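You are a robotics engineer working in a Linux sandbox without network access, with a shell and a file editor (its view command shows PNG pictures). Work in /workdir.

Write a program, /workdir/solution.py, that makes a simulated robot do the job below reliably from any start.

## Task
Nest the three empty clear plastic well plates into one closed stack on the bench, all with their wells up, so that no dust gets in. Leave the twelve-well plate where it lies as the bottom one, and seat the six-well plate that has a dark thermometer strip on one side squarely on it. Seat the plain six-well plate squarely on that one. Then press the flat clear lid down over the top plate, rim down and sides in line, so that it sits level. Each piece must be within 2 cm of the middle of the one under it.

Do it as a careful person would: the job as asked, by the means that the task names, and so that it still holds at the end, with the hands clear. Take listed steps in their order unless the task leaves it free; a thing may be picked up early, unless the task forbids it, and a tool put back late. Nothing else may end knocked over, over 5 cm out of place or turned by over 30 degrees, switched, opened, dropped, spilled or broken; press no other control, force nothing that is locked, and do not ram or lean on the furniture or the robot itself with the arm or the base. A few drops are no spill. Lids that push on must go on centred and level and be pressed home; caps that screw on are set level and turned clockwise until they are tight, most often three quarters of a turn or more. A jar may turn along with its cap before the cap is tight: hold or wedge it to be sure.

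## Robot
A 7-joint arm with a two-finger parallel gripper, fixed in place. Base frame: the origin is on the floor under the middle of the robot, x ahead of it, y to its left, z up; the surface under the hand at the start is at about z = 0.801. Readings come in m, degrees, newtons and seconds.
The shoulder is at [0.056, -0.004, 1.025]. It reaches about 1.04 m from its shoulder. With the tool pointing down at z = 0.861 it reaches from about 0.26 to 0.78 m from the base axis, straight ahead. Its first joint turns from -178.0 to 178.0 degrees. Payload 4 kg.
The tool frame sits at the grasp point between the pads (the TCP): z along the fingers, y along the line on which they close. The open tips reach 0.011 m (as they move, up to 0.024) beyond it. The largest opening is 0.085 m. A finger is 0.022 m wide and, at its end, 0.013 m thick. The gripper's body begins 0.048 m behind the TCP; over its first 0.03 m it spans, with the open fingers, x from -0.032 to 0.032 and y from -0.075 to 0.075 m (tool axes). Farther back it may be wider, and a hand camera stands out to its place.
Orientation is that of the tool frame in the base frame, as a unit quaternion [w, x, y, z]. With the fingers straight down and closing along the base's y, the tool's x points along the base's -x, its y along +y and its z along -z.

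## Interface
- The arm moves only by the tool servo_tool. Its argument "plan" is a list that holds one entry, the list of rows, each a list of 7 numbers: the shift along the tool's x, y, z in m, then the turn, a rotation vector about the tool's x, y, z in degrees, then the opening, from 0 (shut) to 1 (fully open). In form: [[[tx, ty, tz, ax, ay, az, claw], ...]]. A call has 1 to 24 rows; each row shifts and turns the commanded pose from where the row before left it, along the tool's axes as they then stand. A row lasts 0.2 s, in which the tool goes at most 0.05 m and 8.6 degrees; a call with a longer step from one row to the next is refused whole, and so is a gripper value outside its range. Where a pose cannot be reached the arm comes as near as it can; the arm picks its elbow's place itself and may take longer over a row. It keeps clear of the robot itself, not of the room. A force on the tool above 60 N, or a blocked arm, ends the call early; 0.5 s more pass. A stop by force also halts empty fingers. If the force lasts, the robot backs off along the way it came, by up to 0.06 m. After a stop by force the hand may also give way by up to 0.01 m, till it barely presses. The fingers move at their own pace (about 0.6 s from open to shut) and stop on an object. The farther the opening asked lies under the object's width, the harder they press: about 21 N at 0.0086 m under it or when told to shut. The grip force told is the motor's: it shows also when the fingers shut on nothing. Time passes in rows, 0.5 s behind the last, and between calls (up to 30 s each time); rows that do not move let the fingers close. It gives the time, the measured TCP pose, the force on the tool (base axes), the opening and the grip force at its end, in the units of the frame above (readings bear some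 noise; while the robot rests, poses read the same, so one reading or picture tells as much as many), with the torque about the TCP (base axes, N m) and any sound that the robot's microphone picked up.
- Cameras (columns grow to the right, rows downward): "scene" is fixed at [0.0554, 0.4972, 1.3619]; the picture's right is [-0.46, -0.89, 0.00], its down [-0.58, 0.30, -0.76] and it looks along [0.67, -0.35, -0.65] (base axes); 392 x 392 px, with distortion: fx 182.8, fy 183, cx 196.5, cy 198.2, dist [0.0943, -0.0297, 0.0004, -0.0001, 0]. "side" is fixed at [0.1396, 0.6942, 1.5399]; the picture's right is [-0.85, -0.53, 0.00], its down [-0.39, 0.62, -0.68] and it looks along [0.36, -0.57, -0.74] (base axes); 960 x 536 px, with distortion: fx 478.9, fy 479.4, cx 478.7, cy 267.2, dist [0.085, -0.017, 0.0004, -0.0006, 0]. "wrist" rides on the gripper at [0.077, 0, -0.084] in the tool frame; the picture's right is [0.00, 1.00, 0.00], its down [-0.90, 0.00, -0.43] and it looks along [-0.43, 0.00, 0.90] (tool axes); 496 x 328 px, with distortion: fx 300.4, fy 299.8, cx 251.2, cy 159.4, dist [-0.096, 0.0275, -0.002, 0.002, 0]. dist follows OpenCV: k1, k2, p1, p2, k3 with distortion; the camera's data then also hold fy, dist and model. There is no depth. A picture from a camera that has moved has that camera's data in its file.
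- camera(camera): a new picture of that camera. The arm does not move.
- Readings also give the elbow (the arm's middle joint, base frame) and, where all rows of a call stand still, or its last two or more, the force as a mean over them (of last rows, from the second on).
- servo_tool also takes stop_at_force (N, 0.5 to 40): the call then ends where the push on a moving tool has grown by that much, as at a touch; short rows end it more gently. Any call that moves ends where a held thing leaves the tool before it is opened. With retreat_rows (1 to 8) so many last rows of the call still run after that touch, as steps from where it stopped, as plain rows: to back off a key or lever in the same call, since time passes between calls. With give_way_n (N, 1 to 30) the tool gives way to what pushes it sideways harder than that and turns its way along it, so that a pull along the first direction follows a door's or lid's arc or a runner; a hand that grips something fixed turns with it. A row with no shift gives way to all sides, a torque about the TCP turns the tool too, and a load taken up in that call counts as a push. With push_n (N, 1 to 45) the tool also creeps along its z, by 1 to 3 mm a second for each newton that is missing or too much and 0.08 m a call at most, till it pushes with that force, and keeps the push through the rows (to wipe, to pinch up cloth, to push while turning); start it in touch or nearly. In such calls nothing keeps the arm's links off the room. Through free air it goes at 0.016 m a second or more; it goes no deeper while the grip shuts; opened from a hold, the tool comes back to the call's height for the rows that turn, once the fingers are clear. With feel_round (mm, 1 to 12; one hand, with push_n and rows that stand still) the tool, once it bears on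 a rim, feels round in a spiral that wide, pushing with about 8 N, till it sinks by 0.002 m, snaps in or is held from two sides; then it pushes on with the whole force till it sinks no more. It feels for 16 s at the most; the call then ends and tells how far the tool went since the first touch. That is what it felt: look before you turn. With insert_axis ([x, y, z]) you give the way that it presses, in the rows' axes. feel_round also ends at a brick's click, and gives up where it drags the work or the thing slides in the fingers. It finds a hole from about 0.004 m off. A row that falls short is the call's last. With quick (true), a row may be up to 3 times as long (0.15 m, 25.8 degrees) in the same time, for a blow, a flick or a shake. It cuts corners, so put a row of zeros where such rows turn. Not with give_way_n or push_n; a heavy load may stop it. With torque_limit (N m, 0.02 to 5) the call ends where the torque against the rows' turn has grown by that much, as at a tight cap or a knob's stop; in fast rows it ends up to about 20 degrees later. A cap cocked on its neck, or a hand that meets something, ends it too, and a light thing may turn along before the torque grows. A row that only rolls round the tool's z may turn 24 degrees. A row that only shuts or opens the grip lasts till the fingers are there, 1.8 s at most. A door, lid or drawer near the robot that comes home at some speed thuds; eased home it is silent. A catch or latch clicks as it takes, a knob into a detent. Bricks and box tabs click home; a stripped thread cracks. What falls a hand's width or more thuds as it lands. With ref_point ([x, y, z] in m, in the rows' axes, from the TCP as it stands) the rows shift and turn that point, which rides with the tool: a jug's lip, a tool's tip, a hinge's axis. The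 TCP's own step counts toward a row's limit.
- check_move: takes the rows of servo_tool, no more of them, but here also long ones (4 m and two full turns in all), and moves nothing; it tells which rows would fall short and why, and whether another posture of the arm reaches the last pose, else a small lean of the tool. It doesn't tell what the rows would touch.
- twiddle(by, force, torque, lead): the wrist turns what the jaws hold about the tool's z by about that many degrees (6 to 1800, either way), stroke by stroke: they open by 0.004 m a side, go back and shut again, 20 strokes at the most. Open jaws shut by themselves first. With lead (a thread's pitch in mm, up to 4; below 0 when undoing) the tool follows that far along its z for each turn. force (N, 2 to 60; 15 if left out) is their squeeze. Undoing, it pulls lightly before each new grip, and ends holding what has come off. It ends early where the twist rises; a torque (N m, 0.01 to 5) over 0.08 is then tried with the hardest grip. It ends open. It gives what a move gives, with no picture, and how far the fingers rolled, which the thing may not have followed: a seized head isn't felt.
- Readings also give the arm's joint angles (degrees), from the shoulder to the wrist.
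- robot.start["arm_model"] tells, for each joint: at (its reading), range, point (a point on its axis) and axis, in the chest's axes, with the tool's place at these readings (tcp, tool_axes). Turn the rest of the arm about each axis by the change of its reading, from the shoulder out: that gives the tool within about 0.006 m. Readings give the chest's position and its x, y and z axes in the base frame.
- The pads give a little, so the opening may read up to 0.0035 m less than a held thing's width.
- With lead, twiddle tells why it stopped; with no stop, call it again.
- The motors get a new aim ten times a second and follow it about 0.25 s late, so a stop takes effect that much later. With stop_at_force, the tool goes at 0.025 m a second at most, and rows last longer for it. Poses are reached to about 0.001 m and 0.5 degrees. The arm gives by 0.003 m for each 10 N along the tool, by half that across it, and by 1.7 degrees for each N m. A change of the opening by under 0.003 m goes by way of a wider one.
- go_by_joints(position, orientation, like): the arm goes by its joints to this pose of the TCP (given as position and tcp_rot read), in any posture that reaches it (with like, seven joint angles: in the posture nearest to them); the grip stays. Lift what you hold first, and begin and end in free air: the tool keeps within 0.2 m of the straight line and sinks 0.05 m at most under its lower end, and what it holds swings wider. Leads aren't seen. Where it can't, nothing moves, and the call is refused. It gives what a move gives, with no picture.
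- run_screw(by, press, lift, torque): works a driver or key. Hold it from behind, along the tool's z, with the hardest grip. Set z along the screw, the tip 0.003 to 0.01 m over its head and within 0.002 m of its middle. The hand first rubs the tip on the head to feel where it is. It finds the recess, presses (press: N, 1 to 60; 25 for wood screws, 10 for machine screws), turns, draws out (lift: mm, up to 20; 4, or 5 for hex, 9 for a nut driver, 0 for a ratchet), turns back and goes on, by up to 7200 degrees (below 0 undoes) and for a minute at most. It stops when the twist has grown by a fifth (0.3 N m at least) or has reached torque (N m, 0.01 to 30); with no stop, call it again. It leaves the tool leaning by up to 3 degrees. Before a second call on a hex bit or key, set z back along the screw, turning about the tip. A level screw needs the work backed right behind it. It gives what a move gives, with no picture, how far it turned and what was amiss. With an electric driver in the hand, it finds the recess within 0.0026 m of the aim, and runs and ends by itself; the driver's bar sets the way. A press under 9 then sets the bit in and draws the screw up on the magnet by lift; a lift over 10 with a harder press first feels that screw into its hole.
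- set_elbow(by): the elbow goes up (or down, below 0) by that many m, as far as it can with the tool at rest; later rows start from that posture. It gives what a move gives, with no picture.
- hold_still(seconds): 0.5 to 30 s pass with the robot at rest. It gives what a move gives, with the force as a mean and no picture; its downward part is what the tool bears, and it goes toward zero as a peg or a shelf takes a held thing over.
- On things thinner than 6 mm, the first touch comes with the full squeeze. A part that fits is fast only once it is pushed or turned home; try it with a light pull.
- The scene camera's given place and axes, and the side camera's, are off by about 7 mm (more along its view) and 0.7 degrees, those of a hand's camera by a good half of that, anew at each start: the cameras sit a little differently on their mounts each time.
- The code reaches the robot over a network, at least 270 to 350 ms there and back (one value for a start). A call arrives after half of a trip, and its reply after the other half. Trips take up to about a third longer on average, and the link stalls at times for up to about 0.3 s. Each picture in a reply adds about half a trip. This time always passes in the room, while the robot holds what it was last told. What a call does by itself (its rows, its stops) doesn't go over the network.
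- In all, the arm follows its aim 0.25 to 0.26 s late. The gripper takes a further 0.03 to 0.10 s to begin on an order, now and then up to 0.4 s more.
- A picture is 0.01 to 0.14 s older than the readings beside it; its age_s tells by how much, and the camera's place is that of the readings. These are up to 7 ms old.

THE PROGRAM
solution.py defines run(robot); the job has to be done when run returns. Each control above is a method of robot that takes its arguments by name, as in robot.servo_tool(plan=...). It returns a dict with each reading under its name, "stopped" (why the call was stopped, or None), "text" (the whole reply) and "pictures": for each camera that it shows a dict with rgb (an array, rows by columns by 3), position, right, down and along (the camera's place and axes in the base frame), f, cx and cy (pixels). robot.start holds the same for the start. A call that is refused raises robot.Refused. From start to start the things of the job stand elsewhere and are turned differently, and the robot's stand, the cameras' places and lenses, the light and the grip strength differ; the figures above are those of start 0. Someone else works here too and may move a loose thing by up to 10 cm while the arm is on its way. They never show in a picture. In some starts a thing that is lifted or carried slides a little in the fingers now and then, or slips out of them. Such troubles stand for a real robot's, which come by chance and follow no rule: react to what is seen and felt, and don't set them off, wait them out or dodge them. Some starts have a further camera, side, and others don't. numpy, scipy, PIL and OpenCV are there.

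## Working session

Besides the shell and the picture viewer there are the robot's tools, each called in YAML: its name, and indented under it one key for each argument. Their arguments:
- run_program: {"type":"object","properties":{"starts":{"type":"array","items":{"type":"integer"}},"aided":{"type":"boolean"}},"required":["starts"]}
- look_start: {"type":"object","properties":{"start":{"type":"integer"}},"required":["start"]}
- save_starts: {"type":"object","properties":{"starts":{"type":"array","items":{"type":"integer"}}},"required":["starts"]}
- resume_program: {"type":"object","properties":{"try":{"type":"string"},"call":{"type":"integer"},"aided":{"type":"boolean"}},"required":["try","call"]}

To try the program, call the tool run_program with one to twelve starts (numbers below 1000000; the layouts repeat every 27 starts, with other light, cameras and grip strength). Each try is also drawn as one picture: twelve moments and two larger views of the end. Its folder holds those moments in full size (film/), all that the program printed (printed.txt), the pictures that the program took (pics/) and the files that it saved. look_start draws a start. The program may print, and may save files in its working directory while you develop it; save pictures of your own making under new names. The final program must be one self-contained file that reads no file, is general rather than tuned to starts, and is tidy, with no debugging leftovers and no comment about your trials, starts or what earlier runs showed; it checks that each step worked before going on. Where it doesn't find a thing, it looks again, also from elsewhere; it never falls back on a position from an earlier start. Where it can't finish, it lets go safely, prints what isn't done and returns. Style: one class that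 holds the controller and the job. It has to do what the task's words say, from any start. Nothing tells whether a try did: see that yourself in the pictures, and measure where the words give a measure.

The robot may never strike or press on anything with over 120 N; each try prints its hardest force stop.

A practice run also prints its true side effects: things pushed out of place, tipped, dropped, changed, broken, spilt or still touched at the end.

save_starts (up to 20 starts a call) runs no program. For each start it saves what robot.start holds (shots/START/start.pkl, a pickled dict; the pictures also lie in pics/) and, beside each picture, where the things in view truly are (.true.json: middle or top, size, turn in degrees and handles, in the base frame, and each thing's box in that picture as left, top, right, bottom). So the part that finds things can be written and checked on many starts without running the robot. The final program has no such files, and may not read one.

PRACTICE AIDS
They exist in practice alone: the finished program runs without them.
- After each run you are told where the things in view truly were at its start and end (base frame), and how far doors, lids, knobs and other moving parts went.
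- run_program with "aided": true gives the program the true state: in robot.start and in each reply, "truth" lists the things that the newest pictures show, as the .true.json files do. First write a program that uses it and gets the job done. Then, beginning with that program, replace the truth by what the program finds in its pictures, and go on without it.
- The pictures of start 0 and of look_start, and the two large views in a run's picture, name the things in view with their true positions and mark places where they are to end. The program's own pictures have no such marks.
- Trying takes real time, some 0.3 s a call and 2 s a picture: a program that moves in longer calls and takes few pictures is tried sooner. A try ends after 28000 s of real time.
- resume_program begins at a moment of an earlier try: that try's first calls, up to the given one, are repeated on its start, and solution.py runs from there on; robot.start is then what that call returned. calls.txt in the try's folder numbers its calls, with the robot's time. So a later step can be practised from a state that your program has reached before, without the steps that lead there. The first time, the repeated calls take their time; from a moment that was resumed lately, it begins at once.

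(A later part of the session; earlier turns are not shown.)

run_program:
  starts: [74,84,59,47,109,57,69,97,101,105,116,118]
  aided: true

```text
start 74: the program ran to its end; ended at 512 s after 267 calls; force stops 0; side effects: none; picture: runs/053_start74/film.png
truly, at the start (base frame, m): six-well plate with thermometer strip middle [0.61, -0.064, 0.811], turned 3.0 degrees; twelve-well plate middle [0.364, -0.055, 0.81], turned -74.0 degrees; six-well plate middle [0.628, -0.347, 0.811], turned -83.0 degrees; well plate lid middle [0.411, -0.655, 0.805], turned -176.0 degrees; apply button middle [0.628, -0.139, 0.834], slid to -0.0 (shut 0.0, open 0.004); feed button middle [0.628, -0.177, 0.834], slid to -0.0 (shut 0.0, open 0.004); reset button middle [0.628, -0.214, 0.834], slid to -0.0 (shut 0.0, open 0.004); labeller power switch middle [0.628, -0.251, 0.839], turned to 60.0 degrees (shut 0.0, open 60.0); printer cover middle [0.823, -0.087, 1.012], turned to -0.0 degrees (shut 0.0, open 165.0); print head lever middle [0.8, 0.092, 0.994], turned to -0.0 degrees (shut 0.0, open 85.0); ribbon supply knob middle [0.875, -0.031, 1.054], turned to 0.0 degrees (shut 0.0, open 360.0); ribbon take-up knob middle [0.873, 0.062, 1.053], turned to 0.0 degrees (shut 0.0, open 360.0); liner rewind knob middle [0.875, -0.079, 0.916], turned to 0.0 degrees (shut 0.0, open 360.0)
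truly, at the end (base frame, m): six-well plate with thermometer strip middle [0.367, -0.057, 0.828], turned 106.0 degrees; twelve-well plate middle [0.367, -0.057, 0.81], turned -74.0 degrees; six-well plate middle [0.367, -0.057, 0.846], turned -74.0 degrees; well plate lid middle [0.366, -0.057, 0.854], turned -74.0 degrees; apply button middle [0.628, -0.139, 0.834], slid to -0.0 (shut 0.0, open 0.004); feed button middle [0.628, -0.177, 0.834], slid to -0.0 (shut 0.0, open 0.004); reset button middle [0.628, -0.214, 0.834], slid to -0.0 (shut 0.0, open 0.004); labeller power switch middle [0.628, -0.251, 0.839], turned to 59.8 degrees (shut 0.0, open 60.0); printer cover middle [0.823, -0.087, 1.012], turned to -0.0 degrees (shut 0.0, open 165.0); print head lever middle [0.8, 0.092, 0.994], turned to -0.0 degrees (shut 0.0, open 85.0); ribbon supply knob middle [0.875, -0.031, 1.054], turned to 0.0 degrees (shut 0.0, open 360.0); liner rewind knob middle [0.875, -0.079, 0.916], turned to 0.0 degrees (shut 0.0, open 360.0); label reel middle [0.89, -0.142, 1.012], turned -90.0 degrees; ribbon take-up knob middle [0.873, 0.062, 1.053], turned to 0.0 degrees (shut 0.0, open 360.0); print head middle [0.876, 0.083, 0.961], slid to -0.0 (shut 0.0, open 0.01)
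truly, parts that move: apply button slides from 0 (shut) to 4 (open) mm: -0 at the start, -0 to -0 on the way, -0 at the end; feed button slides from 0 (shut) to 4 (open) mm: -0 at the start, -0 to -0 on the way, -0 at the end; reset button slides from 0 (shut) to 4 (open) mm: -0 at the start, -0 to -0 on the way, -0 at the end; labeller power switch turns from 0 (shut) to 60 (open) degrees: 60 at the start, 59.8 to 60 on the way, 59.8 at the end; printer cover turns from 0 (shut) to 165 (open) degrees: -0 at the start, -0 to -0 on the way, -0 at the end; print head lever turns from 0 (shut) to 85 (open) degrees: -0 at the start, -0 to -0 on the way, -0 at the end; ribbon supply knob turns from 0 (shut) to 360 (open) degrees: 0 at the start, 0 to 0 on the way, 0 at the end; ribbon take-up knob turns from 0 (shut) to 360 (open) degrees: 0 at the start, 0 to 0 on the way, 0 at the end
Trying again: the six-well plate with the strip did not drop into its seat.
Trying again: the move was stopped: stopped in row 8: the held thing left the tool; the commanded pose is now the measured one.
Trying again: the move was stopped: stopped in row 8: the held thing left the tool; the commanded pose is now the measured one.
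The stack is closed.

start 84: the program ran to its end; ended at 380 s after 205 calls; force stops 0; side effects: none; picture: runs/053_start84/film.png
truly, at the start (base frame, m): six-well plate with thermometer strip middle [0.531, 0.454, 0.81], turned 27.0 degrees; twelve-well plate middle [0.551, 0.136, 0.81], turned 165.0 degrees; six-well plate middle [0.721, 0.098, 0.81], turned -126.0 degrees; well plate lid middle [0.746, -0.147, 0.805], turned 149.0 degrees; labeller power switch middle [0.657, 0.231, 0.839], turned to 60.0 degrees (shut 0.0, open 60.0); reset button middle [0.631, 0.258, 0.834], slid to -0.0 (shut 0.0, open 0.004); feed button middle [0.604, 0.284, 0.834], slid to -0.0 (shut 0.0, open 0.004); apply button middle [0.578, 0.311, 0.834], slid to -0.0 (shut 0.0, open 0.004)
truly, at the end (base frame, m): six-well plate with thermometer strip middle [0.552, 0.136, 0.828], turned -14.0 degrees; twelve-well plate middle [0.552, 0.136, 0.81], turned 166.0 degrees; six-well plate middle [0.552, 0.136, 0.846], turned -14.0 degrees; well plate lid middle [0.553, 0.136, 0.854], turned 166.0 degrees; labeller power switch middle [0.657, 0.231, 0.839], turned to 60.0 degrees (shut 0.0, open 60.0); reset button middle [0.631, 0.258, 0.834], slid to -0.0 (shut 0.0, open 0.004); feed button middle [0.604, 0.284, 0.834], slid to -0.0 (shut 0.0, open 0.004); apply button middle [0.578, 0.311, 0.834], slid to -0.0 (shut 0.0, open 0.004); printer cover middle [0.679, 0.485, 1.012], turned to -0.0 degrees (shut 0.0, open 165.0)
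truly, parts that move: labeller power switch turns from 0 (shut) to 60 (open) degrees: 60 at the start, 60 to 60 on the way, 60 at the end; reset button slides from 0 (shut) to 4 (open) mm: -0 at the start, -0 to -0 on the way, -0 at the end; feed button slides from 0 (shut) to 4 (open) mm: -0 at the start, -0 to -0 on the way, -0 at the end; apply button slides from 0 (shut) to 4 (open) mm: -0 at the start, -0 to -0 on the way, -0 at the end; print head lever turns from 0 (shut) to 85 (open) degrees: -0 at the start, -0 to -0 on the way, -0 at the end; printer cover turns from 0 (shut) to 165 (open) degrees: -0 at the start, -0 to -0 on the way, -0 at the end; liner rewind knob turns from 0 (shut) to 360 (open) degrees: 0 at the start, 0 to 0 on the way, 0 at the end; ribbon supply knob turns from 0 (shut) to 360 (open) degrees: 0 at the start, 0 to 0 on the way, 0 at the end
Trying again: the move was stopped: stopped in row 8: the held thing left the tool; the commanded pose is now the measured one.
Trying again: the hand met something on its way.
The stack is closed.

start 59: the program ran to its end; ended at 286 s after 144 calls; force stops 0; side effects: none; picture: runs/053_start59/film.png
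truly, at the start (base frame, m): six-well plate with thermometer strip middle [0.373, 0.419, 0.81], turned 61.0 degrees; twelve-well plate middle [0.429, -0.003, 0.81], turned 115.0 degrees; six-well plate middle [0.632, 0.084, 0.81], turned 73.0 degrees; well plate lid middle [0.652, -0.157, 0.805], turned 111.0 degrees; labeller power switch middle [0.586, 0.231, 0.839], turned to 60.0 degrees (shut 0.0, open 60.0); reset button middle [0.56, 0.258, 0.834], slid to -0.0 (shut 0.0, open 0.004); read button middle [0.873, -0.12, 0.814], slid to -0.0 (shut 0.0, open 0.004); feed button middle [0.533, 0.284, 0.834], slid to -0.0 (shut 0.0, open 0.004); apply button middle [0.507, 0.311, 0.834], slid to -0.0 (shut 0.0, open 0.004)
truly, at the end (base frame, m): six-well plate with thermometer strip middle [0.428, 0.001, 0.828], turned -65.0 degrees; twelve-well plate middle [0.428, 0.001, 0.81], turned 115.0 degrees; six-well plate middle [0.428, 0.001, 0.846], turned 115.0 degrees; well plate lid middle [0.428, 0.002, 0.854], turned 115.0 degrees; labeller power switch middle [0.586, 0.231, 0.839], turned to 60.0 degrees (shut 0.0, open 60.0); reset button middle [0.56, 0.258, 0.834], slid to -0.0 (shut 0.0, open 0.004); feed button middle [0.533, 0.284, 0.834], slid to -0.0 (shut 0.0, open 0.004); apply button middle [0.507, 0.311, 0.834], slid to -0.0 (shut 0.0, open 0.004); read button middle [0.873, -0.12, 0.814], slid to -0.0 (shut 0.0, open 0.004)
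truly, parts that move: labeller power switch turns from 0 (shut) to 60 (open) degrees: 60 at the start, 60 to 60 on the way, 60 at the end; reset button slides from 0 (shut) to 4 (open) mm: -0 at the start, -0 to -0 on the way, -0 at the end; read button slides from 0 (shut) to 4 (open) mm: -0 at the start, -0 to -0 on the way, -0 at the end; feed button slides from 0 (shut) to 4 (open) mm: -0 at the start, -0 to -0 on the way, -0 at the end; apply button slides from 0 (shut) to 4 (open) mm: -0 at the start, -0 to -0 on the way, -0 at the end; print head lever turns from 0 (shut) to 85 (open) degrees: -0 at the start, -0 to -0 on the way, -0 at the end; printer cover turns from 0 (shut) to 165 (open) degrees: -0 at the start, -0 to -0 on the way, -0 at the end; ribbon take-up knob turns from 0 (shut) to 360 (open) degrees: 0 at the start, 0 to 0 on the way, 0 at the end
The stack is closed.

start 47: the program ran to its end; ended at 340 s after 186 calls; force stops 0; side effects: none; picture: runs/053_start47/film.png
truly, at the start (base frame, m): six-well plate with thermometer strip middle [0.61, -0.064, 0.811], turned 3.0 degrees; twelve-well plate middle [0.364, -0.055, 0.81], turned -74.0 degrees; six-well plate middle [0.628, -0.347, 0.811], turned -83.0 degrees; well plate lid middle [0.411, -0.655, 0.805], turned -176.0 degrees; apply button middle [0.628, -0.139, 0.834], slid to -0.0 (shut 0.0, open 0.004); feed button middle [0.628, -0.177, 0.834], slid to -0.0 (shut 0.0, open 0.004); print head lever middle [0.8, 0.092, 0.994], turned to -0.0 degrees (shut 0.0, open 85.0); reset button middle [0.628, -0.214, 0.834], slid to -0.0 (shut 0.0, open 0.004); printer cover middle [0.823, -0.087, 1.012], turned to -0.0 degrees (shut 0.0, open 165.0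); labeller power switch middle [0.628, -0.251, 0.839], turned to 60.0 degrees (shut 0.0, open 60.0); ribbon take-up knob middle [0.873, 0.062, 1.053], turned to 0.0 degrees (shut 0.0, open 360.0); ribbon supply knob middle [0.875, -0.031, 1.054], turned to 0.0 degrees (shut 0.0, open 360.0); print head middle [0.876, 0.083, 0.961], slid to -0.0 (shut 0.0, open 0.01); liner rewind knob middle [0.875, -0.079, 0.916], turned to 0.0 degrees (shut 0.0, open 360.0)
truly, at the end (base frame, m): six-well plate with thermometer strip middle [0.364, -0.057, 0.828], turned 106.0 degrees; twelve-well plate middle [0.364, -0.057, 0.81], turned -74.0 degrees; six-well plate middle [0.364, -0.057, 0.846], turned -74.0 degrees; well plate lid middle [0.411, -0.655, 0.805], turned -176.0 degrees; labeller power switch middle [0.628, -0.251, 0.839], turned to 60.0 degrees (shut 0.0, open 60.0); reset button middle [0.628, -0.214, 0.834], slid to -0.0 (shut 0.0, open 0.004); feed button middle [0.628, -0.177, 0.834], slid to -0.0 (shut 0.0, open 0.004); apply button middle [0.628, -0.139, 0.834], slid to -0.0 (shut 0.0, open 0.004); printer cover middle [0.823, -0.087, 1.012], turned to -0.0 degrees (shut 0.0, open 165.0); label reel middle [0.89, -0.142, 1.012], turned -90.0 degrees; liner rewind knob middle [0.875, -0.079, 0.916], turned to 0.0 degrees (shut 0.0, open 360.0)
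truly, parts that move: apply button slides from 0 (shut) to 4 (open) mm: -0 at the start, -0 to -0 on the way, -0 at the end; feed button slides from 0 (shut) to 4 (open) mm: -0 at the start, -0 to -0 on the way, -0 at the end; print head lever turns from 0 (shut) to 85 (open) degrees: -0 at the start, -0 to -0 on the way, -0 at the end; reset button slides from 0 (shut) to 4 (open) mm: -0 at the start, -0 to -0 on the way, -0 at the end; printer cover turns from 0 (shut) to 165 (open) degrees: -0 at the start, -0 to -0 on the way, -0 at the end; labeller power switch turns from 0 (shut) to 60 (open) degrees: 60 at the start, 60 to 60 on the way, 60 at the end; ribbon take-up knob turns from 0 (shut) to 360 (open) degrees: 0 at the start, 0 to 0 on the way, 0 at the end; ribbon supply knob turns from 0 (shut) to 360 (open) degrees: 0 at the start, 0 to 0 on the way, 0 at the end
Not finished, since the lid was not found. Not on the stack: lid.

start 109: the program ran to its end; ended at 294 s after 155 calls; force stops 0; side effects: none; picture: runs/053_start109/film.png
truly, at the start (base frame, m): six-well plate with thermometer strip middle [0.431, 0.394, 0.81], turned 161.0 degrees; twelve-well plate middle [0.204, 0.239, 0.81], turned 7.0 degrees; six-well plate middle [0.609, 0.132, 0.81], turned 122.0 degrees; well plate lid middle [0.479, -0.009, 0.805], turned -88.0 degrees; labeller power switch middle [0.586, 0.231, 0.839], turned to 60.0 degrees (shut 0.0, open 60.0); reset button middle [0.56, 0.258, 0.834], slid to -0.0 (shut 0.0, open 0.004); feed button middle [0.533, 0.284, 0.834], slid to -0.0 (shut 0.0, open 0.004); apply button middle [0.507, 0.311, 0.834], slid to -0.0 (shut 0.0, open 0.004)
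truly, at the end (base frame, m): six-well plate with thermometer strip middle [0.206, 0.237, 0.828], turned -173.0 degrees; twelve-well plate middle [0.206, 0.237, 0.81], turned 7.0 degrees; six-well plate middle [0.206, 0.237, 0.846], turned -173.0 degrees; well plate lid middle [0.206, 0.236, 0.854], turned 7.0 degrees; print head lever middle [0.465, 0.595, 0.994], turned to -0.0 degrees (shut 0.0, open 85.0); apply button middle [0.507, 0.311, 0.834], slid to -0.0 (shut 0.0, open 0.004); feed button middle [0.533, 0.284, 0.834], slid to -0.0 (shut 0.0, open 0.004); printer cover middle [0.608, 0.485, 1.012], turned to -0.0 degrees (shut 0.0, open 165.0); reset button middle [0.56, 0.258, 0.834], slid to -0.0 (shut 0.0, open 0.004); ribbon take-up knob middle [0.538, 0.626, 1.053], turned to 0.0 degrees (shut 0.0, open 360.0); print head middle [0.525, 0.643, 0.961], slid to -0.0 (shut 0.0, open 0.01); ribbon supply knob middle [0.605, 0.562, 1.054], turned to 0.0 degrees (shut 0.0, open 360.0); labeller power switch middle [0.586, 0.231, 0.839], turned to 60.0 degrees (shut 0.0, open 60.0); liner rewind knob middle [0.639, 0.528, 0.916], turned to 0.0 degrees (shut 0.0, open 360.0); pinch roller lever middle [0.491, 0.695, 0.886], turned to 0.0 degrees (shut 0.0, open 50.0); applicator pad middle [0.497, 0.723, 0.964], slid to 0.0 (shut 0.0, open 0.09)
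truly, parts that move: labeller power switch turns from 0 (shut) to 60 (open) degrees: 60 at the start, 60 to 60 on the way, 60 at the end; reset button slides from 0 (shut) to 4 (open) mm: -0 at the start, -0 to -0 on the way, -0 at the end; feed button slides from 0 (shut) to 4 (open) mm: -0 at the start, -0 to -0 on the way, -0 at the end; apply button slides from 0 (shut) to 4 (open) mm: -0 at the start, -0 to -0 on the way, -0 at the end; print head lever turns from 0 (shut) to 85 (open) degrees: -0 at the start, -0 to -0 on the way, -0 at the end; printer cover turns from 0 (shut) to 165 (open) degrees: -0 at the start, -0 to -0 on the way, -0 at the end; ribbon take-up knob turns from 0 (shut) to 360 (open) degrees: 0 at the start, 0 to 0 on the way, 0 at the end; ribbon supply knob turns from 0 (shut) to 360 (open) degrees: 0 at the start, 0 to 0 on the way, 0 at the end
The stack is closed.

start 57: the program ran to its end; ended at 288 s after 140 calls; force stops 0; side effects: none; picture: runs/053_start57/film.png
truly, at the start (base frame, m): six-well plate with thermometer strip middle [0.531, 0.454, 0.81], turned 27.0 degrees; twelve-well plate middle [0.551, 0.136, 0.81], turned 165.0 degrees; six-well plate middle [0.721, 0.098, 0.81], turned -126.0 degrees; well plate lid middle [0.746, -0.147, 0.805], turned 149.0 degrees
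truly, at the end (base frame, m): six-well plate with thermometer strip middle [0.553, 0.139, 0.828], turned -15.0 degrees; twelve-well plate middle [0.553, 0.139, 0.81], turned 165.0 degrees; six-well plate middle [0.553, 0.139, 0.846], turned -15.0 degrees; well plate lid middle [0.554, 0.139, 0.854], turned 165.0 degrees; reset button middle [0.631, 0.258, 0.834], slid to -0.0 (shut 0.0, open 0.004); labeller power switch middle [0.657, 0.231, 0.839], turned to 60.0 degrees (shut 0.0, open 60.0); feed button middle [0.604, 0.284, 0.834], slid to -0.0 (shut 0.0, open 0.004); apply button middle [0.578, 0.311, 0.834], slid to -0.0 (shut 0.0, open 0.004); printer cover middle [0.679, 0.485, 1.012], turned to -0.0 degrees (shut 0.0, open 165.0)
truly, parts that move: apply button slides from 0 (shut) to 4 (open) mm: -0 at the start, -0 to -0 on the way, -0 at the end; feed button slides from 0 (shut) to 4 (open) mm: -0 at the start, -0 to -0 on the way, -0 at the end; print head lever turns from 0 (shut) to 85 (open) degrees: -0 at the start, -0 to -0 on the way, -0 at the end; reset button slides from 0 (shut) to 4 (open) mm: -0 at the start, -0 to -0 on the way, -0 at the end; labeller power switch turns from 0 (shut) to 60 (open) degrees: 60 at the start, 60 to 60 on the way, 60 at the end; printer cover turns from 0 (shut) to 165 (open) degrees: -0 at the start, -0 to -0 on the way, -0 at the end; liner rewind knob turns from 0 (shut) to 360 (open) degrees: 0 at the start, 0 to 0 on the way, 0 at the end; ribbon supply knob turns from 0 (shut) to 360 (open) degrees: 0 at the start, 0 to 0 on the way, 0 at the end
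The stack is closed.

start 69: the program ran to its end; ended at 318 s after 164 calls; force stops 0; side effects: none; picture: runs/053_start69/film.png
truly, at the start (base frame, m): six-well plate with thermometer strip middle [0.33, 0.531, 0.81], turned 51.0 degrees; twelve-well plate middle [0.361, 0.199, 0.81], turned 32.0 degrees; six-well plate middle [0.614, 0.216, 0.81], turned -1.0 degrees; well plate lid middle [0.614, -0.116, 0.805], turned -97.0 degrees; print head lever middle [0.465, 0.666, 0.994], turned to -0.0 degrees (shut 0.0, open 85.0); apply button middle [0.507, 0.381, 0.834], slid to -0.0 (shut 0.0, open 0.004); feed button middle [0.533, 0.355, 0.834], slid to -0.0 (shut 0.0, open 0.004); reset button middle [0.56, 0.328, 0.834], slid to -0.0 (shut 0.0, open 0.004); printer cover middle [0.608, 0.556, 1.012], turned to -0.0 degrees (shut 0.0, open 165.0); ribbon take-up knob middle [0.538, 0.697, 1.053], turned to 0.0 degrees (shut 0.0, open 360.0); labeller power switch middle [0.586, 0.302, 0.839], turned to 60.0 degrees (shut 0.0, open 60.0); ribbon supply knob middle [0.605, 0.632, 1.054], turned to 0.0 degrees (shut 0.0, open 360.0)
truly, at the end (base frame, m): six-well plate with thermometer strip middle [0.356, 0.194, 0.828], turned -148.0 degrees; twelve-well plate middle [0.356, 0.194, 0.81], turned 32.0 degrees; six-well plate middle [0.356, 0.194, 0.846], turned -148.0 degrees; well plate lid middle [0.356, 0.193, 0.854], turned 32.0 degrees; feed button middle [0.533, 0.355, 0.834], slid to -0.0 (shut 0.0, open 0.004); reset button middle [0.56, 0.328, 0.834], slid to -0.0 (shut 0.0, open 0.004); apply button middle [0.507, 0.381, 0.834], slid to -0.0 (shut 0.0, open 0.004); labeller power switch middle [0.586, 0.302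, 0.839], turned to 60.0 degrees (shut 0.0, open 60.0); printer cover middle [0.608, 0.556, 1.012], turned to -0.0 degrees (shut 0.0, open 165.0); liner rewind knob middle [0.639, 0.599, 0.916], turned to 0.0 degrees (shut 0.0, open 360.0); label reel middle [0.694, 0.565, 1.012], turned -45.0 degrees; print head lever middle [0.465, 0.666, 0.994], turned to -0.0 degrees (shut 0.0, open 85.0); ribbon supply knob middle [0.605, 0.632, 1.054], turned to 0.0 degrees (shut 0.0, open 360.0)
truly, parts that move: print head lever turns from 0 (shut) to 85 (open) degrees: -0 at the start, -0 to -0 on the way, -0 at the end; apply button slides from 0 (shut) to 4 (open) mm: -0 at the start, -0 to -0 on the way, -0 at the end; feed button slides from 0 (shut) to 4 (open) mm: -0 at the start, -0 to -0 on the way, -0 at the end; reset button slides from 0 (shut) to 4 (open) mm: -0 at the start, -0 to -0 on the way, -0 at the end; printer cover turns from 0 (shut) to 165 (open) degrees: -0 at the start, -0 to -0 on the way, -0 at the end; ribbon take-up knob turns from 0 (shut) to 360 (open) degrees: 0 at the start, 0 to 0 on the way, 0 at the end; labeller power switch turns from 0 (shut) to 60 (open) degrees: 60 at the start, 60 to 60 on the way, 60 at the end; ribbon supply knob turns from 0 (shut) to 360 (open) degrees: 0 at the start, 0 to 0 on the way, 0 at the end
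The stack is closed.

start 97: the program ran to its end; ended at 309 s after 149 calls; force stops 0; side effects: none; picture: runs/053_start97/film.png
truly, at the start (base frame, m): six-well plate with thermometer strip middle [0.447, 0.438, 0.81], turned -29.0 degrees; twelve-well plate middle [0.38, 0.079, 0.81], turned 83.0 degrees; six-well plate middle [0.636, 0.106, 0.81], turned 27.0 degrees; well plate lid middle [0.658, -0.087, 0.805], turned 4.0 degrees; print head lever middle [0.465, 0.595, 0.994], turned to -0.0 degrees (shut 0.0, open 85.0); apply button middle [0.507, 0.311, 0.834], slid to -0.0 (shut 0.0, open 0.004); printer cover middle [0.608, 0.485, 1.012], turned to -0.0 degrees (shut 0.0, open 165.0); ribbon take-up knob middle [0.538, 0.626, 1.053], turned to 0.0 degrees (shut 0.0, open 360.0); print head middle [0.525, 0.643, 0.961], slid to -0.0 (shut 0.0, open 0.01); feed button middle [0.533, 0.284, 0.834], slid to -0.0 (shut 0.0, open 0.004); ribbon supply knob middle [0.605, 0.562, 1.054], turned to 0.0 degrees (shut 0.0, open 360.0); reset button middle [0.56, 0.258, 0.834], slid to -0.0 (shut 0.0, open 0.004); pinch roller lever middle [0.491, 0.695, 0.886], turned to 0.0 degrees (shut 0.0, open 50.0); wing screw middle [0.458, 0.697, 0.84], turned to 0.0 degrees (shut 0.0, open 180.0); liner rewind knob middle [0.639, 0.528, 0.916], turned to 0.0 degrees (shut 0.0, open 360.0); labeller power switch middle [0.586, 0.231, 0.839], turned to 60.0 degrees (shut 0.0, open 60.0)
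truly, at the end (base frame, m): six-well plate with thermometer strip middle [0.378, 0.077, 0.828], turned -98.0 degrees; twelve-well plate middle [0.378, 0.077, 0.81], turned 82.0 degrees; six-well plate middle [0.378, 0.077, 0.846], turned 82.0 degrees; well plate lid middle [0.378, 0.076, 0.854], turned 82.0 degrees; labeller power switch middle [0.586, 0.231, 0.839], turned to 60.0 degrees (shut 0.0, open 60.0); reset button middle [0.56, 0.258, 0.834], slid to -0.0 (shut 0.0, open 0.004); feed button middle [0.533, 0.284, 0.834], slid to -0.0 (shut 0.0, open 0.004); apply button middle [0.507, 0.311, 0.834], slid to -0.0 (shut 0.0, open 0.004); printer cover middle [0.608, 0.485, 1.012], turned to -0.0 degrees (shut 0.0, open 165.0); label reel middle [0.694, 0.494, 1.012], turned -45.0 degrees
truly, parts that move: print head lever turns from 0 (shut) to 85 (open) degrees: -0 at the start, -0 to -0 on the way, -0 at the end; apply button slides from 0 (shut) to 4 (open) mm: -0 at the start, -0 to -0 on the way, -0 at the end; printer cover turns from 0 (shut) to 165 (open) degrees: -0 at the start, -0 to -0 on the way, -0 at the end; ribbon take-up knob turns from 0 (shut) to 360 (open) degrees: 0 at the start, 0 to 0 on the way, 0 at the end; print head slides from 0 (shut) to 10 (open) mm: -0 at the start, -0 to -0 on the way, -0 at the end; feed button slides from 0 (shut) to 4 (open) mm: -0 at the start, -0 to -0 on the way, -0 at the end; ribbon supply knob turns from 0 (shut) to 360 (open) degrees: 0 at the start, 0 to 0 on the way, 0 at the end; reset button slides from 0 (shut) to 4 (open) mm: -0 at the start, -0 to -0 on the way, -0 at the end
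The stack is closed.

start 101: the program ran to its end; ended at 304 s after 146 calls; force stops 0; side effects: none; picture: runs/053_start101/film.png
truly, at the start (base frame, m): six-well plate with thermometer strip middle [0.61, -0.064, 0.811], turned 3.0 degrees; twelve-well plate middle [0.364, -0.055, 0.81], turned -74.0 degrees; six-well plate middle [0.628, -0.347, 0.811], turned -83.0 degrees; well plate lid middle [0.411, -0.655, 0.805], turned -176.0 degrees; labeller power switch middle [0.628, -0.251, 0.839], turned to 60.0 degrees (shut 0.0, open 60.0); reset button middle [0.628, -0.214, 0.834], slid to -0.0 (shut 0.0, open 0.004); feed button middle [0.628, -0.177, 0.834], slid to -0.0 (shut 0.0, open 0.004); apply button middle [0.628, -0.139, 0.834], slid to -0.0 (shut 0.0, open 0.004); printer cover middle [0.823, -0.087, 1.012], turned to -0.0 degrees (shut 0.0, open 165.0)
truly, at the end (base frame, m): six-well plate with thermometer strip middle [0.367, -0.055, 0.828], turned 108.0 degrees; twelve-well plate middle [0.367, -0.055, 0.81], turned -72.0 degrees; six-well plate middle [0.367, -0.055, 0.846], turned -72.0 degrees; well plate lid middle [0.366, -0.055, 0.854], turned -72.0 degrees; apply button middle [0.628, -0.139, 0.834], slid to -0.0 (shut 0.0, open 0.004); feed button middle [0.628, -0.177, 0.834], slid to -0.0 (shut 0.0, open 0.004); reset button middle [0.628, -0.214, 0.834], slid to -0.0 (shut 0.0, open 0.004); labeller power switch middle [0.628, -0.251, 0.839], turned to 60.0 degrees (shut 0.0, open 60.0); printer cover middle [0.823, -0.087, 1.012], turned to -0.0 degrees (shut 0.0, open 165.0); print head lever middle [0.8, 0.092, 0.994], turned to -0.0 degrees (shut 0.0, open 85.0); ribbon supply knob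 middle [0.875, -0.031, 1.054], turned to 0.0 degrees (shut 0.0, open 360.0); liner rewind knob middle [0.875, -0.079, 0.916], turned to 0.0 degrees (shut 0.0, open 360.0); ribbon take-up knob middle [0.873, 0.062, 1.053], turned to 0.0 degrees (shut 0.0, open 360.0); label reel middle [0.89, -0.142, 1.012], turned -90.0 degrees; print head middle [0.876, 0.083, 0.961], slid to -0.0 (shut 0.0, open 0.01)
truly, parts that move: labeller power switch turns from 0 (shut) to 60 (open) degrees: 60 at the start, 60 to 60 on the way, 60 at the end; reset button slides from 0 (shut) to 4 (open) mm: -0 at the start, -0 to -0 on the way, -0 at the end; feed button slides from 0 (shut) to 4 (open) mm: -0 at the start, -0 to -0 on the way, -0 at the end; apply button slides from 0 (shut) to 4 (open) mm: -0 at the start, -0 to -0 on the way, -0 at the end; printer cover turns from 0 (shut) to 165 (open) degrees: -0 at the start, -0 to -0 on the way, -0 at the end; print head lever turns from 0 (shut) to 85 (open) degrees: -0 at the start, -0 to -0 on the way, -0 at the end; ribbon supply knob turns from 0 (shut) to 360 (open) degrees: 0 at the start, 0 to 0 on the way, 0 at the end; liner rewind knob turns from 0 (shut) to 360 (open) degrees: 0 at the start, 0 to 0 on the way, 0 at the end
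The stack is closed.

start 105: the program ran to its end; ended at 360 s after 194 calls; force stops 0; side effects: none; picture: runs/053_start105/film.png
truly, at the start (base frame, m): six-well plate with thermometer strip middle [0.289, 0.526, 0.81], turned 126.0 degrees; twelve-well plate middle [0.424, 0.117, 0.81], turned -147.0 degrees; six-well plate middle [0.633, 0.193, 0.81], turned 79.0 degrees; well plate lid middle [0.71, -0.15, 0.805], turned -99.0 degrees; labeller power switch middle [0.586, 0.302, 0.839], turned to 60.0 degrees (shut 0.0, open 60.0); reset button middle [0.56, 0.328, 0.834], slid to -0.0 (shut 0.0, open 0.004); feed button middle [0.533, 0.355, 0.834], slid to -0.0 (shut 0.0, open 0.004); apply button middle [0.507, 0.381, 0.834], slid to -0.0 (shut 0.0, open 0.004)
truly, at the end (base frame, m): six-well plate with thermometer strip middle [0.421, 0.117, 0.828], turned -148.0 degrees; twelve-well plate middle [0.421, 0.117, 0.81], turned -148.0 degrees; six-well plate middle [0.421, 0.117, 0.846], turned -148.0 degrees; well plate lid middle [0.42, 0.117, 0.854], turned -148.0 degrees; labeller power switch middle [0.586, 0.302, 0.839], turned to 60.0 degrees (shut 0.0, open 60.0); reset button middle [0.56, 0.328, 0.834], slid to -0.0 (shut 0.0, open 0.004); feed button middle [0.533, 0.355, 0.834], slid to -0.0 (shut 0.0, open 0.004); apply button middle [0.507, 0.381, 0.834], slid to -0.0 (shut 0.0, open 0.004); printer cover middle [0.608, 0.556, 1.012], turned to -0.0 degrees (shut 0.0, open 165.0)
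truly, parts that move: labeller power switch turns from 0 (shut) to 60 (open) degrees: 60 at the start, 60 to 60 on the way, 60 at the end; reset button slides from 0 (shut) to 4 (open) mm: -0 at the start, -0 to -0 on the way, -0 at the end; feed button slides from 0 (shut) to 4 (open) mm: -0 at the start, -0 to -0 on the way, -0 at the end; apply button slides from 0 (shut) to 4 (open) mm: -0 at the start, -0 to -0 on the way, -0 at the end; print head lever turns from 0 (shut) to 85 (open) degrees: -0 at the start, -0 to -0 on the way, -0 at the end; printer cover turns from 0 (shut) to 165 (open) degrees: -0 at the start, -0 to -0 on the way, -0 at the end; read button slides from 0 (shut) to 4 (open) mm: -0 at the start, -0 to -0 on the way, -0 at the end; shaker power switch turns from 0 (shut) to 60 (open) degrees: -0 at the start, -0 to -0 on the way, -0 at the end
Trying again: the move was stopped: stopped in row 15: the held thing left the tool; the commanded pose is now the measured one.
The stack is closed.

start 116: the program ran to its end; ended at 346 s after 169 calls; force stops 0; side effects: none; picture: runs/053_start116/film.png
truly, at the start (base frame, m): six-well plate with thermometer strip middle [0.518, 0.527, 0.81], turned -23.0 degrees; twelve-well plate middle [0.276, 0.36, 0.81], turned -43.0 degrees; six-well plate middle [0.704, 0.192, 0.81], turned -147.0 degrees; well plate lid middle [0.771, -0.08, 0.805], turned 26.0 degrees; print head lever middle [0.536, 0.666, 0.994], turned to -0.0 degrees (shut 0.0, open 85.0); apply button middle [0.578, 0.381, 0.834], slid to -0.0 (shut 0.0, open 0.004); feed button middle [0.604, 0.355, 0.834], slid to -0.0 (shut 0.0, open 0.004)
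truly, at the end (base frame, m): six-well plate with thermometer strip middle [0.276, 0.355, 0.828], turned -43.0 degrees; twelve-well plate middle [0.276, 0.356, 0.81], turned -43.0 degrees; six-well plate middle [0.276, 0.356, 0.846], turned -43.0 degrees; well plate lid middle [0.276, 0.355, 0.854], turned 137.0 degrees; apply button middle [0.578, 0.381, 0.834], slid to -0.0 (shut 0.0, open 0.004); feed button middle [0.604, 0.355, 0.834], slid to -0.0 (shut 0.0, open 0.004); print head lever middle [0.536, 0.666, 0.994], turned to -0.0 degrees (shut 0.0, open 85.0); reset button middle [0.631, 0.328, 0.834], slid to -0.0 (shut 0.0, open 0.004); labeller power switch middle [0.657, 0.302, 0.839], turned to 60.0 degrees (shut 0.0, open 60.0); printer cover middle [0.679, 0.556, 1.012], turned to -0.0 degrees (shut 0.0, open 165.0); ribbon take-up knob middle [0.609, 0.696, 1.053], turned to 0.0 degrees (shut 0.0, open 360.0); print head middle [0.596, 0.713, 0.961], slid to -0.0 (shut 0.0, open 0.01)
truly, parts that move: print head lever turns from 0 (shut) to 85 (open) degrees: -0 at the start, -0 to -0 on the way, -0 at the end; apply button slides from 0 (shut) to 4 (open) mm: -0 at the start, -0 to -0 on the way, -0 at the end; feed button slides from 0 (shut) to 4 (open) mm: -0 at the start, -0 to -0 on the way, -0 at the end; reset button slides from 0 (shut) to 4 (open) mm: -0 at the start, -0 to -0 on the way, -0 at the end; labeller power switch turns from 0 (shut) to 60 (open) degrees: 60 at the start, 60 to 60 on the way, 60 at the end; printer cover turns from 0 (shut) to 165 (open) degrees: -0 at the start, -0 to -0 on the way, -0 at the end; print head slides from 0 (shut) to 10 (open) mm: -0 at the start, -0 to -0 on the way, -0 at the end; read button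 slides from 0 (shut) to 4 (open) mm: -0 at the start, -0 to -0 on the way, -0 at the end
The stack is closed.

start 118: the program ran to its end; ended at 300 s after 152 calls; force stops 0; side effects: none; picture: runs/053_start118/film.png
truly, at the start (base frame, m): six-well plate with thermometer strip middle [0.402, 0.524, 0.81], turned 143.0 degrees; twelve-well plate middle [0.345, 0.226, 0.81], turned 129.0 degrees; six-well plate middle [0.669, 0.189, 0.81], turned -113.0 degrees; well plate lid middle [0.707, -0.14, 0.805], turned -171.0 degrees; labeller power switch middle [0.657, 0.302, 0.839], turned to 60.0 degrees (shut 0.0, open 60.0); reset button middle [0.631, 0.328, 0.834], slid to -0.0 (shut 0.0, open 0.004); feed button middle [0.604, 0.355, 0.834], slid to -0.0 (shut 0.0, open 0.004); apply button middle [0.578, 0.381, 0.834], slid to -0.0 (shut 0.0, open 0.004)
truly, at the end (base frame, m): six-well plate with thermometer strip middle [0.34, 0.228, 0.828], turned 129.0 degrees; twelve-well plate middle [0.34, 0.228, 0.81], turned 129.0 degrees; six-well plate middle [0.34, 0.228, 0.846], turned -51.0 degrees; well plate lid middle [0.34, 0.228, 0.854], turned -51.0 degrees; apply button middle [0.578, 0.381, 0.834], slid to -0.0 (shut 0.0, open 0.004); feed button middle [0.604, 0.355, 0.834], slid to -0.0 (shut 0.0, open 0.004); reset button middle [0.631, 0.328, 0.834], slid to -0.0 (shut 0.0, open 0.004); labeller power switch middle [0.657, 0.302, 0.839], turned to 60.0 degrees (shut 0.0, open 60.0); printer cover middle [0.679, 0.556, 1.012], turned to -0.0 degrees (shut 0.0, open 165.0); print head lever middle [0.536, 0.666, 0.994], turned to -0.0 degrees (shut 0.0, open 85.0); ribbon supply knob middle [0.676, 0.632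, 1.054], turned to 0.0 degrees (shut 0.0, open 360.0); liner rewind knob middle [0.71, 0.598, 0.916], turned to 0.0 degrees (shut 0.0, open 360.0)
truly, parts that move: labeller power switch turns from 0 (shut) to 60 (open) degrees: 60 at the start, 60 to 60 on the way, 60 at the end; reset button slides from 0 (shut) to 4 (open) mm: -0 at the start, -0 to -0 on the way, -0 at the end; feed button slides from 0 (shut) to 4 (open) mm: -0 at the start, -0 to -0 on the way, -0 at the end; apply button slides from 0 (shut) to 4 (open) mm: -0 at the start, -0 to -0 on the way, -0 at the end; printer cover turns from 0 (shut) to 165 (open) degrees: -0 at the start, -0 to -0 on the way, -0 at the end; print head lever turns from 0 (shut) to 85 (open) degrees: -0 at the start, -0 to -0 on the way, -0 at the end; print head slides from 0 (shut) to 10 (open) mm: -0 at the start, -0 to -0 on the way, -0 at the end; pinch roller lever turns from 0 (shut) to 50 (open) degrees: 0 at the start, 0 to 0 on the way, 0 at the end
The stack is closed.
```

```bash
cd /workdir; cat runs/053_start47/log.txt | tail -22; echo; cat runs/053_start74/log.txt; ls runs/053_start47 | tr '\n' ' '; cat dev/off.py
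```

```text
   inspect strip 0.65 [610.7 -63.7 800.    3. ] t0
   strip [0.15 0.15] [0.3 0.3]
   strip [0.27 0.01] [1.1 4.3]
   strip [0.27 0.01] [1.1 5.1]
   strip [0.27 0.01] [1.1 5.1]
   pinch 30.90
   grasp 0.80 [ -0.59   0.08 -30.06  -1.09  -0.01  -0.05]
   inspect twelve 0.53 [364.5 -55.2 800.  106.4] t0
   grasp 0.70 [ -0.46   0.2  -30.02  -0.78  -0.02  -0.05]
   94 press    [-3.9 -5.3  0.2 -0.3 -0.1  0.2] F [0.2 1.2 4.6] M [-0.04 -0.17  0.05] w 12.4 
   misfit 0.47 0.58 [ 0.12  0.04  0.15  0.1  -0.05  0.01]
== stacked strip 103.0
   inspect plain 0.48 [ 628.2 -346.8  800.    97.3] t0
   pinch 30.40
   grasp 0.76 [ -0.95   0.37 -29.41   0.61   0.63  -0.27]
   inspect strip 0.50 [363.5 -57.2 818.  106.2] t0
   grasp 0.69 [ -0.72   0.22 -29.41   0.08   0.56  -0.1 ]
  168 press    [ 3.9  3.4  0.2  0.1 -0.  -0.1] F [ 0.5 -0.1  4.6] M [-0.04 -0.03 -0.01] w 13.0 
   misfit 0.34 0.61 [-0.11  0.12  0.48  0.15 -0.01 -0.02]
== stacked plain 177.2
Not finished, since the lid was not found. Not on the stack: lid.
      TRUE twelve [364 -57 810] -74.0 t0 [0.8, 0.82] strip [364 -57 828] 106.0 t0 [0.818, 0.838] plain [364 -57 846] -74.0 t0 [0.836, 0.857] lid [ 411 -655  805] -176.0 t0 [0.8, 0.81]

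   POSTURE [5.7, 0.9, 11.8, 88.3, -0.1, 90.8, 150.0]
   inspect twelve 0.75 [363.7 -57.9 800.  106. ] t0
   cal [ 0.2  -2.01 -0.81] [ 0.15  0.14 -0.36] [0.73 0.71 0.74 0.76]
   inspect strip 0.67 [610.1 -63.8 800.    3. ] t0
   strip [0.15 0.14] [0.3  0.32]
   strip [0.31 0.02] [1.1  4.32]
   strip [0.31 0.02] [1.1  4.32]
   strip [0.31 0.02] [1.1  4.32]
   pinch 32.40
   grasp 0.86 [  0.18  -0.11 -30.77  -0.89  -0.2   -0.11]
   inspect twelve 0.63 [363.4 -55.4 800.  106.4] t0
   grasp 0.78 [  0.19   0.04 -30.72  -0.61  -0.18  -0.05]
   94 press    [-5.3 -4.   2.  -0.5  0.2  0.2] F [0.4 1.4 5.1] M [-0.23  0.    0.02] w 12.4 
   inspect twelve 0.61 [369.  -58.7 800.  106.5] t0
   grasp 0.76 [  0.07  -0.   -30.67  -0.9   -0.18  -0.05]
  114 press    [ 3.3  5.1  1.4 -0.3 -0.3  0.3] F [-0.6  0.5  4.9] M [-0.04 -0.01  0.01] w 11.9 
   inspect twelve 0.60 [362.3 -56.2 800.  106.8] t0
   grasp 0.72 [  0.12   0.07 -30.59  -0.45  -0.63  -0.05]
  129 press    [-5.  -4.6  2.3 -0.7  0.1  0. ] F [-0.3  1.1  5. ] M [-0.17  0.08  0.02] w 11.9 
   inspect twelve 0.62 [368.6 -58.5 800.  106.7] t0
   grasp 0.76 [ -0.04   0.04 -31.09  -0.62  -0.69  -0.07]
  146 press    [ 5.2  4.5  1.6  0.4  0.1 -0.1] F [ 0.1 -0.4  4.6] M [ 0.25  0.06 -0.02] w 11.9 
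   inspect twelve 0.63 [362.2 -55.7 800.  106.5] t0
   grasp 0.72 [ -0.06   0.18 -31.01   0.18  -0.66  -0.04]
  164 press    [-4.5 -5.4  1.7 -0.5 -0.1  0.3] F [0.4 1.1 4.3] M [-0.2   0.07  0.04] w 11.9 
   inspect twelve 0.61 [368.4 -56.9 800.  106.7] t0
   grasp 0.76 [ -0.09   0.13 -31.03  -0.07  -0.52  -0.05]
Trying again: the six-well plate with the strip did not drop into its seat.
   at 175.4 [368.1 -56.3 864.2 106.7] 0.0119
      TRUE strip [368 -56 843] 107.0 t0 [0.832, 0.853] plain [ 628 -347  811] -83.0 t1 [0.8, 0.822] lid [ 411 -655  805] -176.0 t0 [0.8, 0.81]
   inspect strip 0.51 [608.4 -63.8 800.    2.7] t0
   pinch 30.40
   grasp 0.71 [ -0.77   0.16 -28.91   0.61   0.56  -0.15]
Trying again: the move was stopped: stopped in row 8: the held thing left the tool; the commanded pose is now the measured one.
   at 207.2 [ 499.8  -50.7  909.3 -177.5] 0.0
      TRUE strip [568 -56 810] -173.0 t0 [0.8, 0.82] plain [ 628 -347  811] -83.0 t1 [0.8, 0.822] lid [ 411 -655  805] -176.0 t0 [0.8, 0.81]
   inspect strip 0.81 [568.  -56.9 800.    6.8] t0
   inspect strip 0.64 [567.9 -56.8 800.    6.7] t0
   strip [0.15 0.11] [0.3  0.44]
   strip [0.33 0.05] [1.1  4.44]
   strip [0.33 0.05] [1.1  4.44]
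   strip [0.33 0.05] [1.1  4.44]
   pinch 31.50
   grasp 0.67 [ -0.54   0.03 -31.13  -0.09   0.03  -0.09]
   inspect twelve 0.60 [368.1 -56.6 800.  106.7] t0
   grasp 0.78 [ -0.53   0.15 -31.19   0.03  -0.01  -0.07]
  248 press    [-4.5 -4.6  0.5 -0.   0.1  0.1] F [0.7 0.5 4.2] M [0.03 0.12 0.03] w 12.2 
   misfit 0.54 0.70 [-0.13 -0.05  0.41 -0.18  0.16  0.  ]
== stacked strip 257.0
   inspect plain 0.60 [ 627.3 -347.   800.    97.1] t0
   pinch 30.60
   grasp 0.83 [ -0.33   0.1  -29.22   0.34   0.77  -0.09]
Trying again: the move was stopped: stopped in row 8: the held thing left the tool; the commanded pose is now the measured one.
   at 301.5 [ 537.9 -290.8  911.6  -82.5] 0.0002
      TRUE strip [368 -57 828] 107.0 t0 [0.818, 0.838] plain [ 606 -337  825] -86.0 t14 [0.8, 0.851] lid [ 411 -655  805] -176.0 t0 [0.8, 0.81]
   inspect plain 0.20 [ 632.  -340.6  797.3   -0.5] t2
   inspect plain 0.69 [ 606.  -336.   814.6  -86.2] t14
   inspect plain 0.66 [ 605.6 -334.9  815.4  -86.2] t14
   pinch 30.25
   grasp 0.76 [ -0.61   0.09 -29.84   0.34   0.09  -0.07]
   inspect strip 0.54 [367.3 -57.3 818.  106.7] t0
   grasp 0.70 [ -0.5    0.06 -29.79   0.2    0.06  -0.03]
  357 press    [ 4.2  4.3  0.7  0.   0.1 -0.1] F [-0.  -0.5  4.4] M [0.05 0.06 0.  ] w 12.0 
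   misfit 0.42 0.68 [-0.08  0.08  0.43 -0.07  0.12  0.03]
== stacked plain 366.1
   inspect lid 0.64 [ 410.2 -655.3  800.     3.5] t0
  384 slid     [ 0.2 -0.   1.1  0.   0.  -0. ] F [1.3 0.4 3.6] M [ 0.   -0.01 -0.02] w 0.0 
   inspect lid 0.73 [ 408.  -589.6  800.     3.9] t0
   inspect lid 0.80 [ 407.8 -589.4  800.     3.9] t0
   tips 2.3 2.4 F 9.6 w 86.2
   inspect plain 0.56 [369.3 -58.1 836.  106.7] t0
   grasp 0.72 [  1.24  -0.01 -15.32  -1.33   0.68   0.37]
  453 on       [ 0.5 -0.4  0.3 -0.1  0.2  0.2] F [-0.1  0.   2.6] M [0.07 0.04 0.02] w 86.2 
  459 rolled   [-1.1 -0.4  1.2 -0.  -0.   0.2] F [-0.7 -0.  -0.1] M [ 0.03 -0.    0.03] w 85.3 
      TRUE lid [386 -59 860] -75.0 t7 [0.847, 0.874] plain [370 -58 846] -73.0 t0 [0.836, 0.857]
   inspect plain 0.60 [369.2 -58.3 836.  106.5] t0
   inspect plain 0.54 [367.  -57.6 836.  106.4] t0
   proud 2.1 
   proud 1.8 
      TRUE lid [366 -57 854] -74.0 t0 [0.849, 0.859] plain [367 -57 846] -74.0 t0 [0.836, 0.857]
== stacked lid 506.9
The stack is closed.
      TRUE twelve [367 -57 810] -74.0 t0 [0.8, 0.82] strip [367 -57 828] 106.0 t0 [0.818, 0.838] plain [367 -57 846] -74.0 t0 [0.836, 0.857] lid [366 -57 854] -74.0 t0 [0.849, 0.859]
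000_v.pkl 001_v.pkl 002_v.pkl 003_v.pkl 004_v.pkl 005_v.pkl 006_v.pkl 007_v.pkl 008_v.pkl 009_v.pkl 010_v.pkl 011_v.pkl 012_v.pkl 013_v.pkl 014_v.pkl 015_v.pkl 016_v.pkl 017_v.pkl 018_v.pkl 019_v.pkl 020_v.pkl 021_v.pkl 022_v.pkl 023_v.pkl 024_v.pkl 025_v.pkl 026_v.pkl 027_v.pkl 028_v.pkl 029_v.pkl 030_v.pkl 031_v.pkl 032_v.pkl 033_v.pkl 034_v.pkl 035_v.pkl 036_v.pkl 037_v.pkl 038_v.pkl 039_v.pkl 040_v.pkl 041_v.pkl 042_v.pkl 043_v.pkl 044_v.pkl 045_v.pkl 046_v.pkl 047_v.pkl 048_v.pkl 049_v.pkl 050_v.pkl 051_v.pkl 052_v.pkl 053_v.pkl 054_v.pkl 055_v.pkl 056_v.pkl 057_v.pkl 058_v.pkl 059_v.pkl 060_v.pkl 061_v.pkl 062_v.pkl 063_v.pkl 064_v.pkl 065_v.pkl 066_v.pkl calls.txt film film.png log.txt pics printed.txt solution.py import pickle,glob,sys,time,json
exec(open('src/a_geometry.py').read()); exec(open('src/b_vision.py').read()); exec(open('dev/dbg.py').read())
def load(f): return pickle.load(open(f,'rb'))
def draw(P,V,items,k=2):
    im=cv2.resize(P['rgb'][...,::-1],None,fx=k,fy=k,interpolation=cv2.INTER_CUBIC)
    for (E,T),col in zip(items,[(0,0,255),(255,0,0),(0,160,0),(255,0,255),(0,200,200)]*4):
        for u in shown(V,E,T)[1]: cv2.circle(im,tuple(np.round((u+.5)*k-.5).astype(int).tolist()),1,col,-1)
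    return im
def getcal(d):
    Ps=[load(f) for f in sorted(glob.glob(d+'/*_cal.pkl'))]; Vs=[make_view(P,np.zeros(6)) for P in Ps]
    T=level(tpose(Ps[-1]['truth']['twelve']),0.8); cal,T2=calibrate(Vs,EDGES['twelve'],T@twist([.003,-.002,0,0,0,.01]))
    print(d,'cal',cal[:3]*1000,np.degrees(cal[3:]),'pose-truth',xy(T2)-xy(T),np.array([score(V,EDGES['twelve'],T2) for V in Vs])); return cal
```

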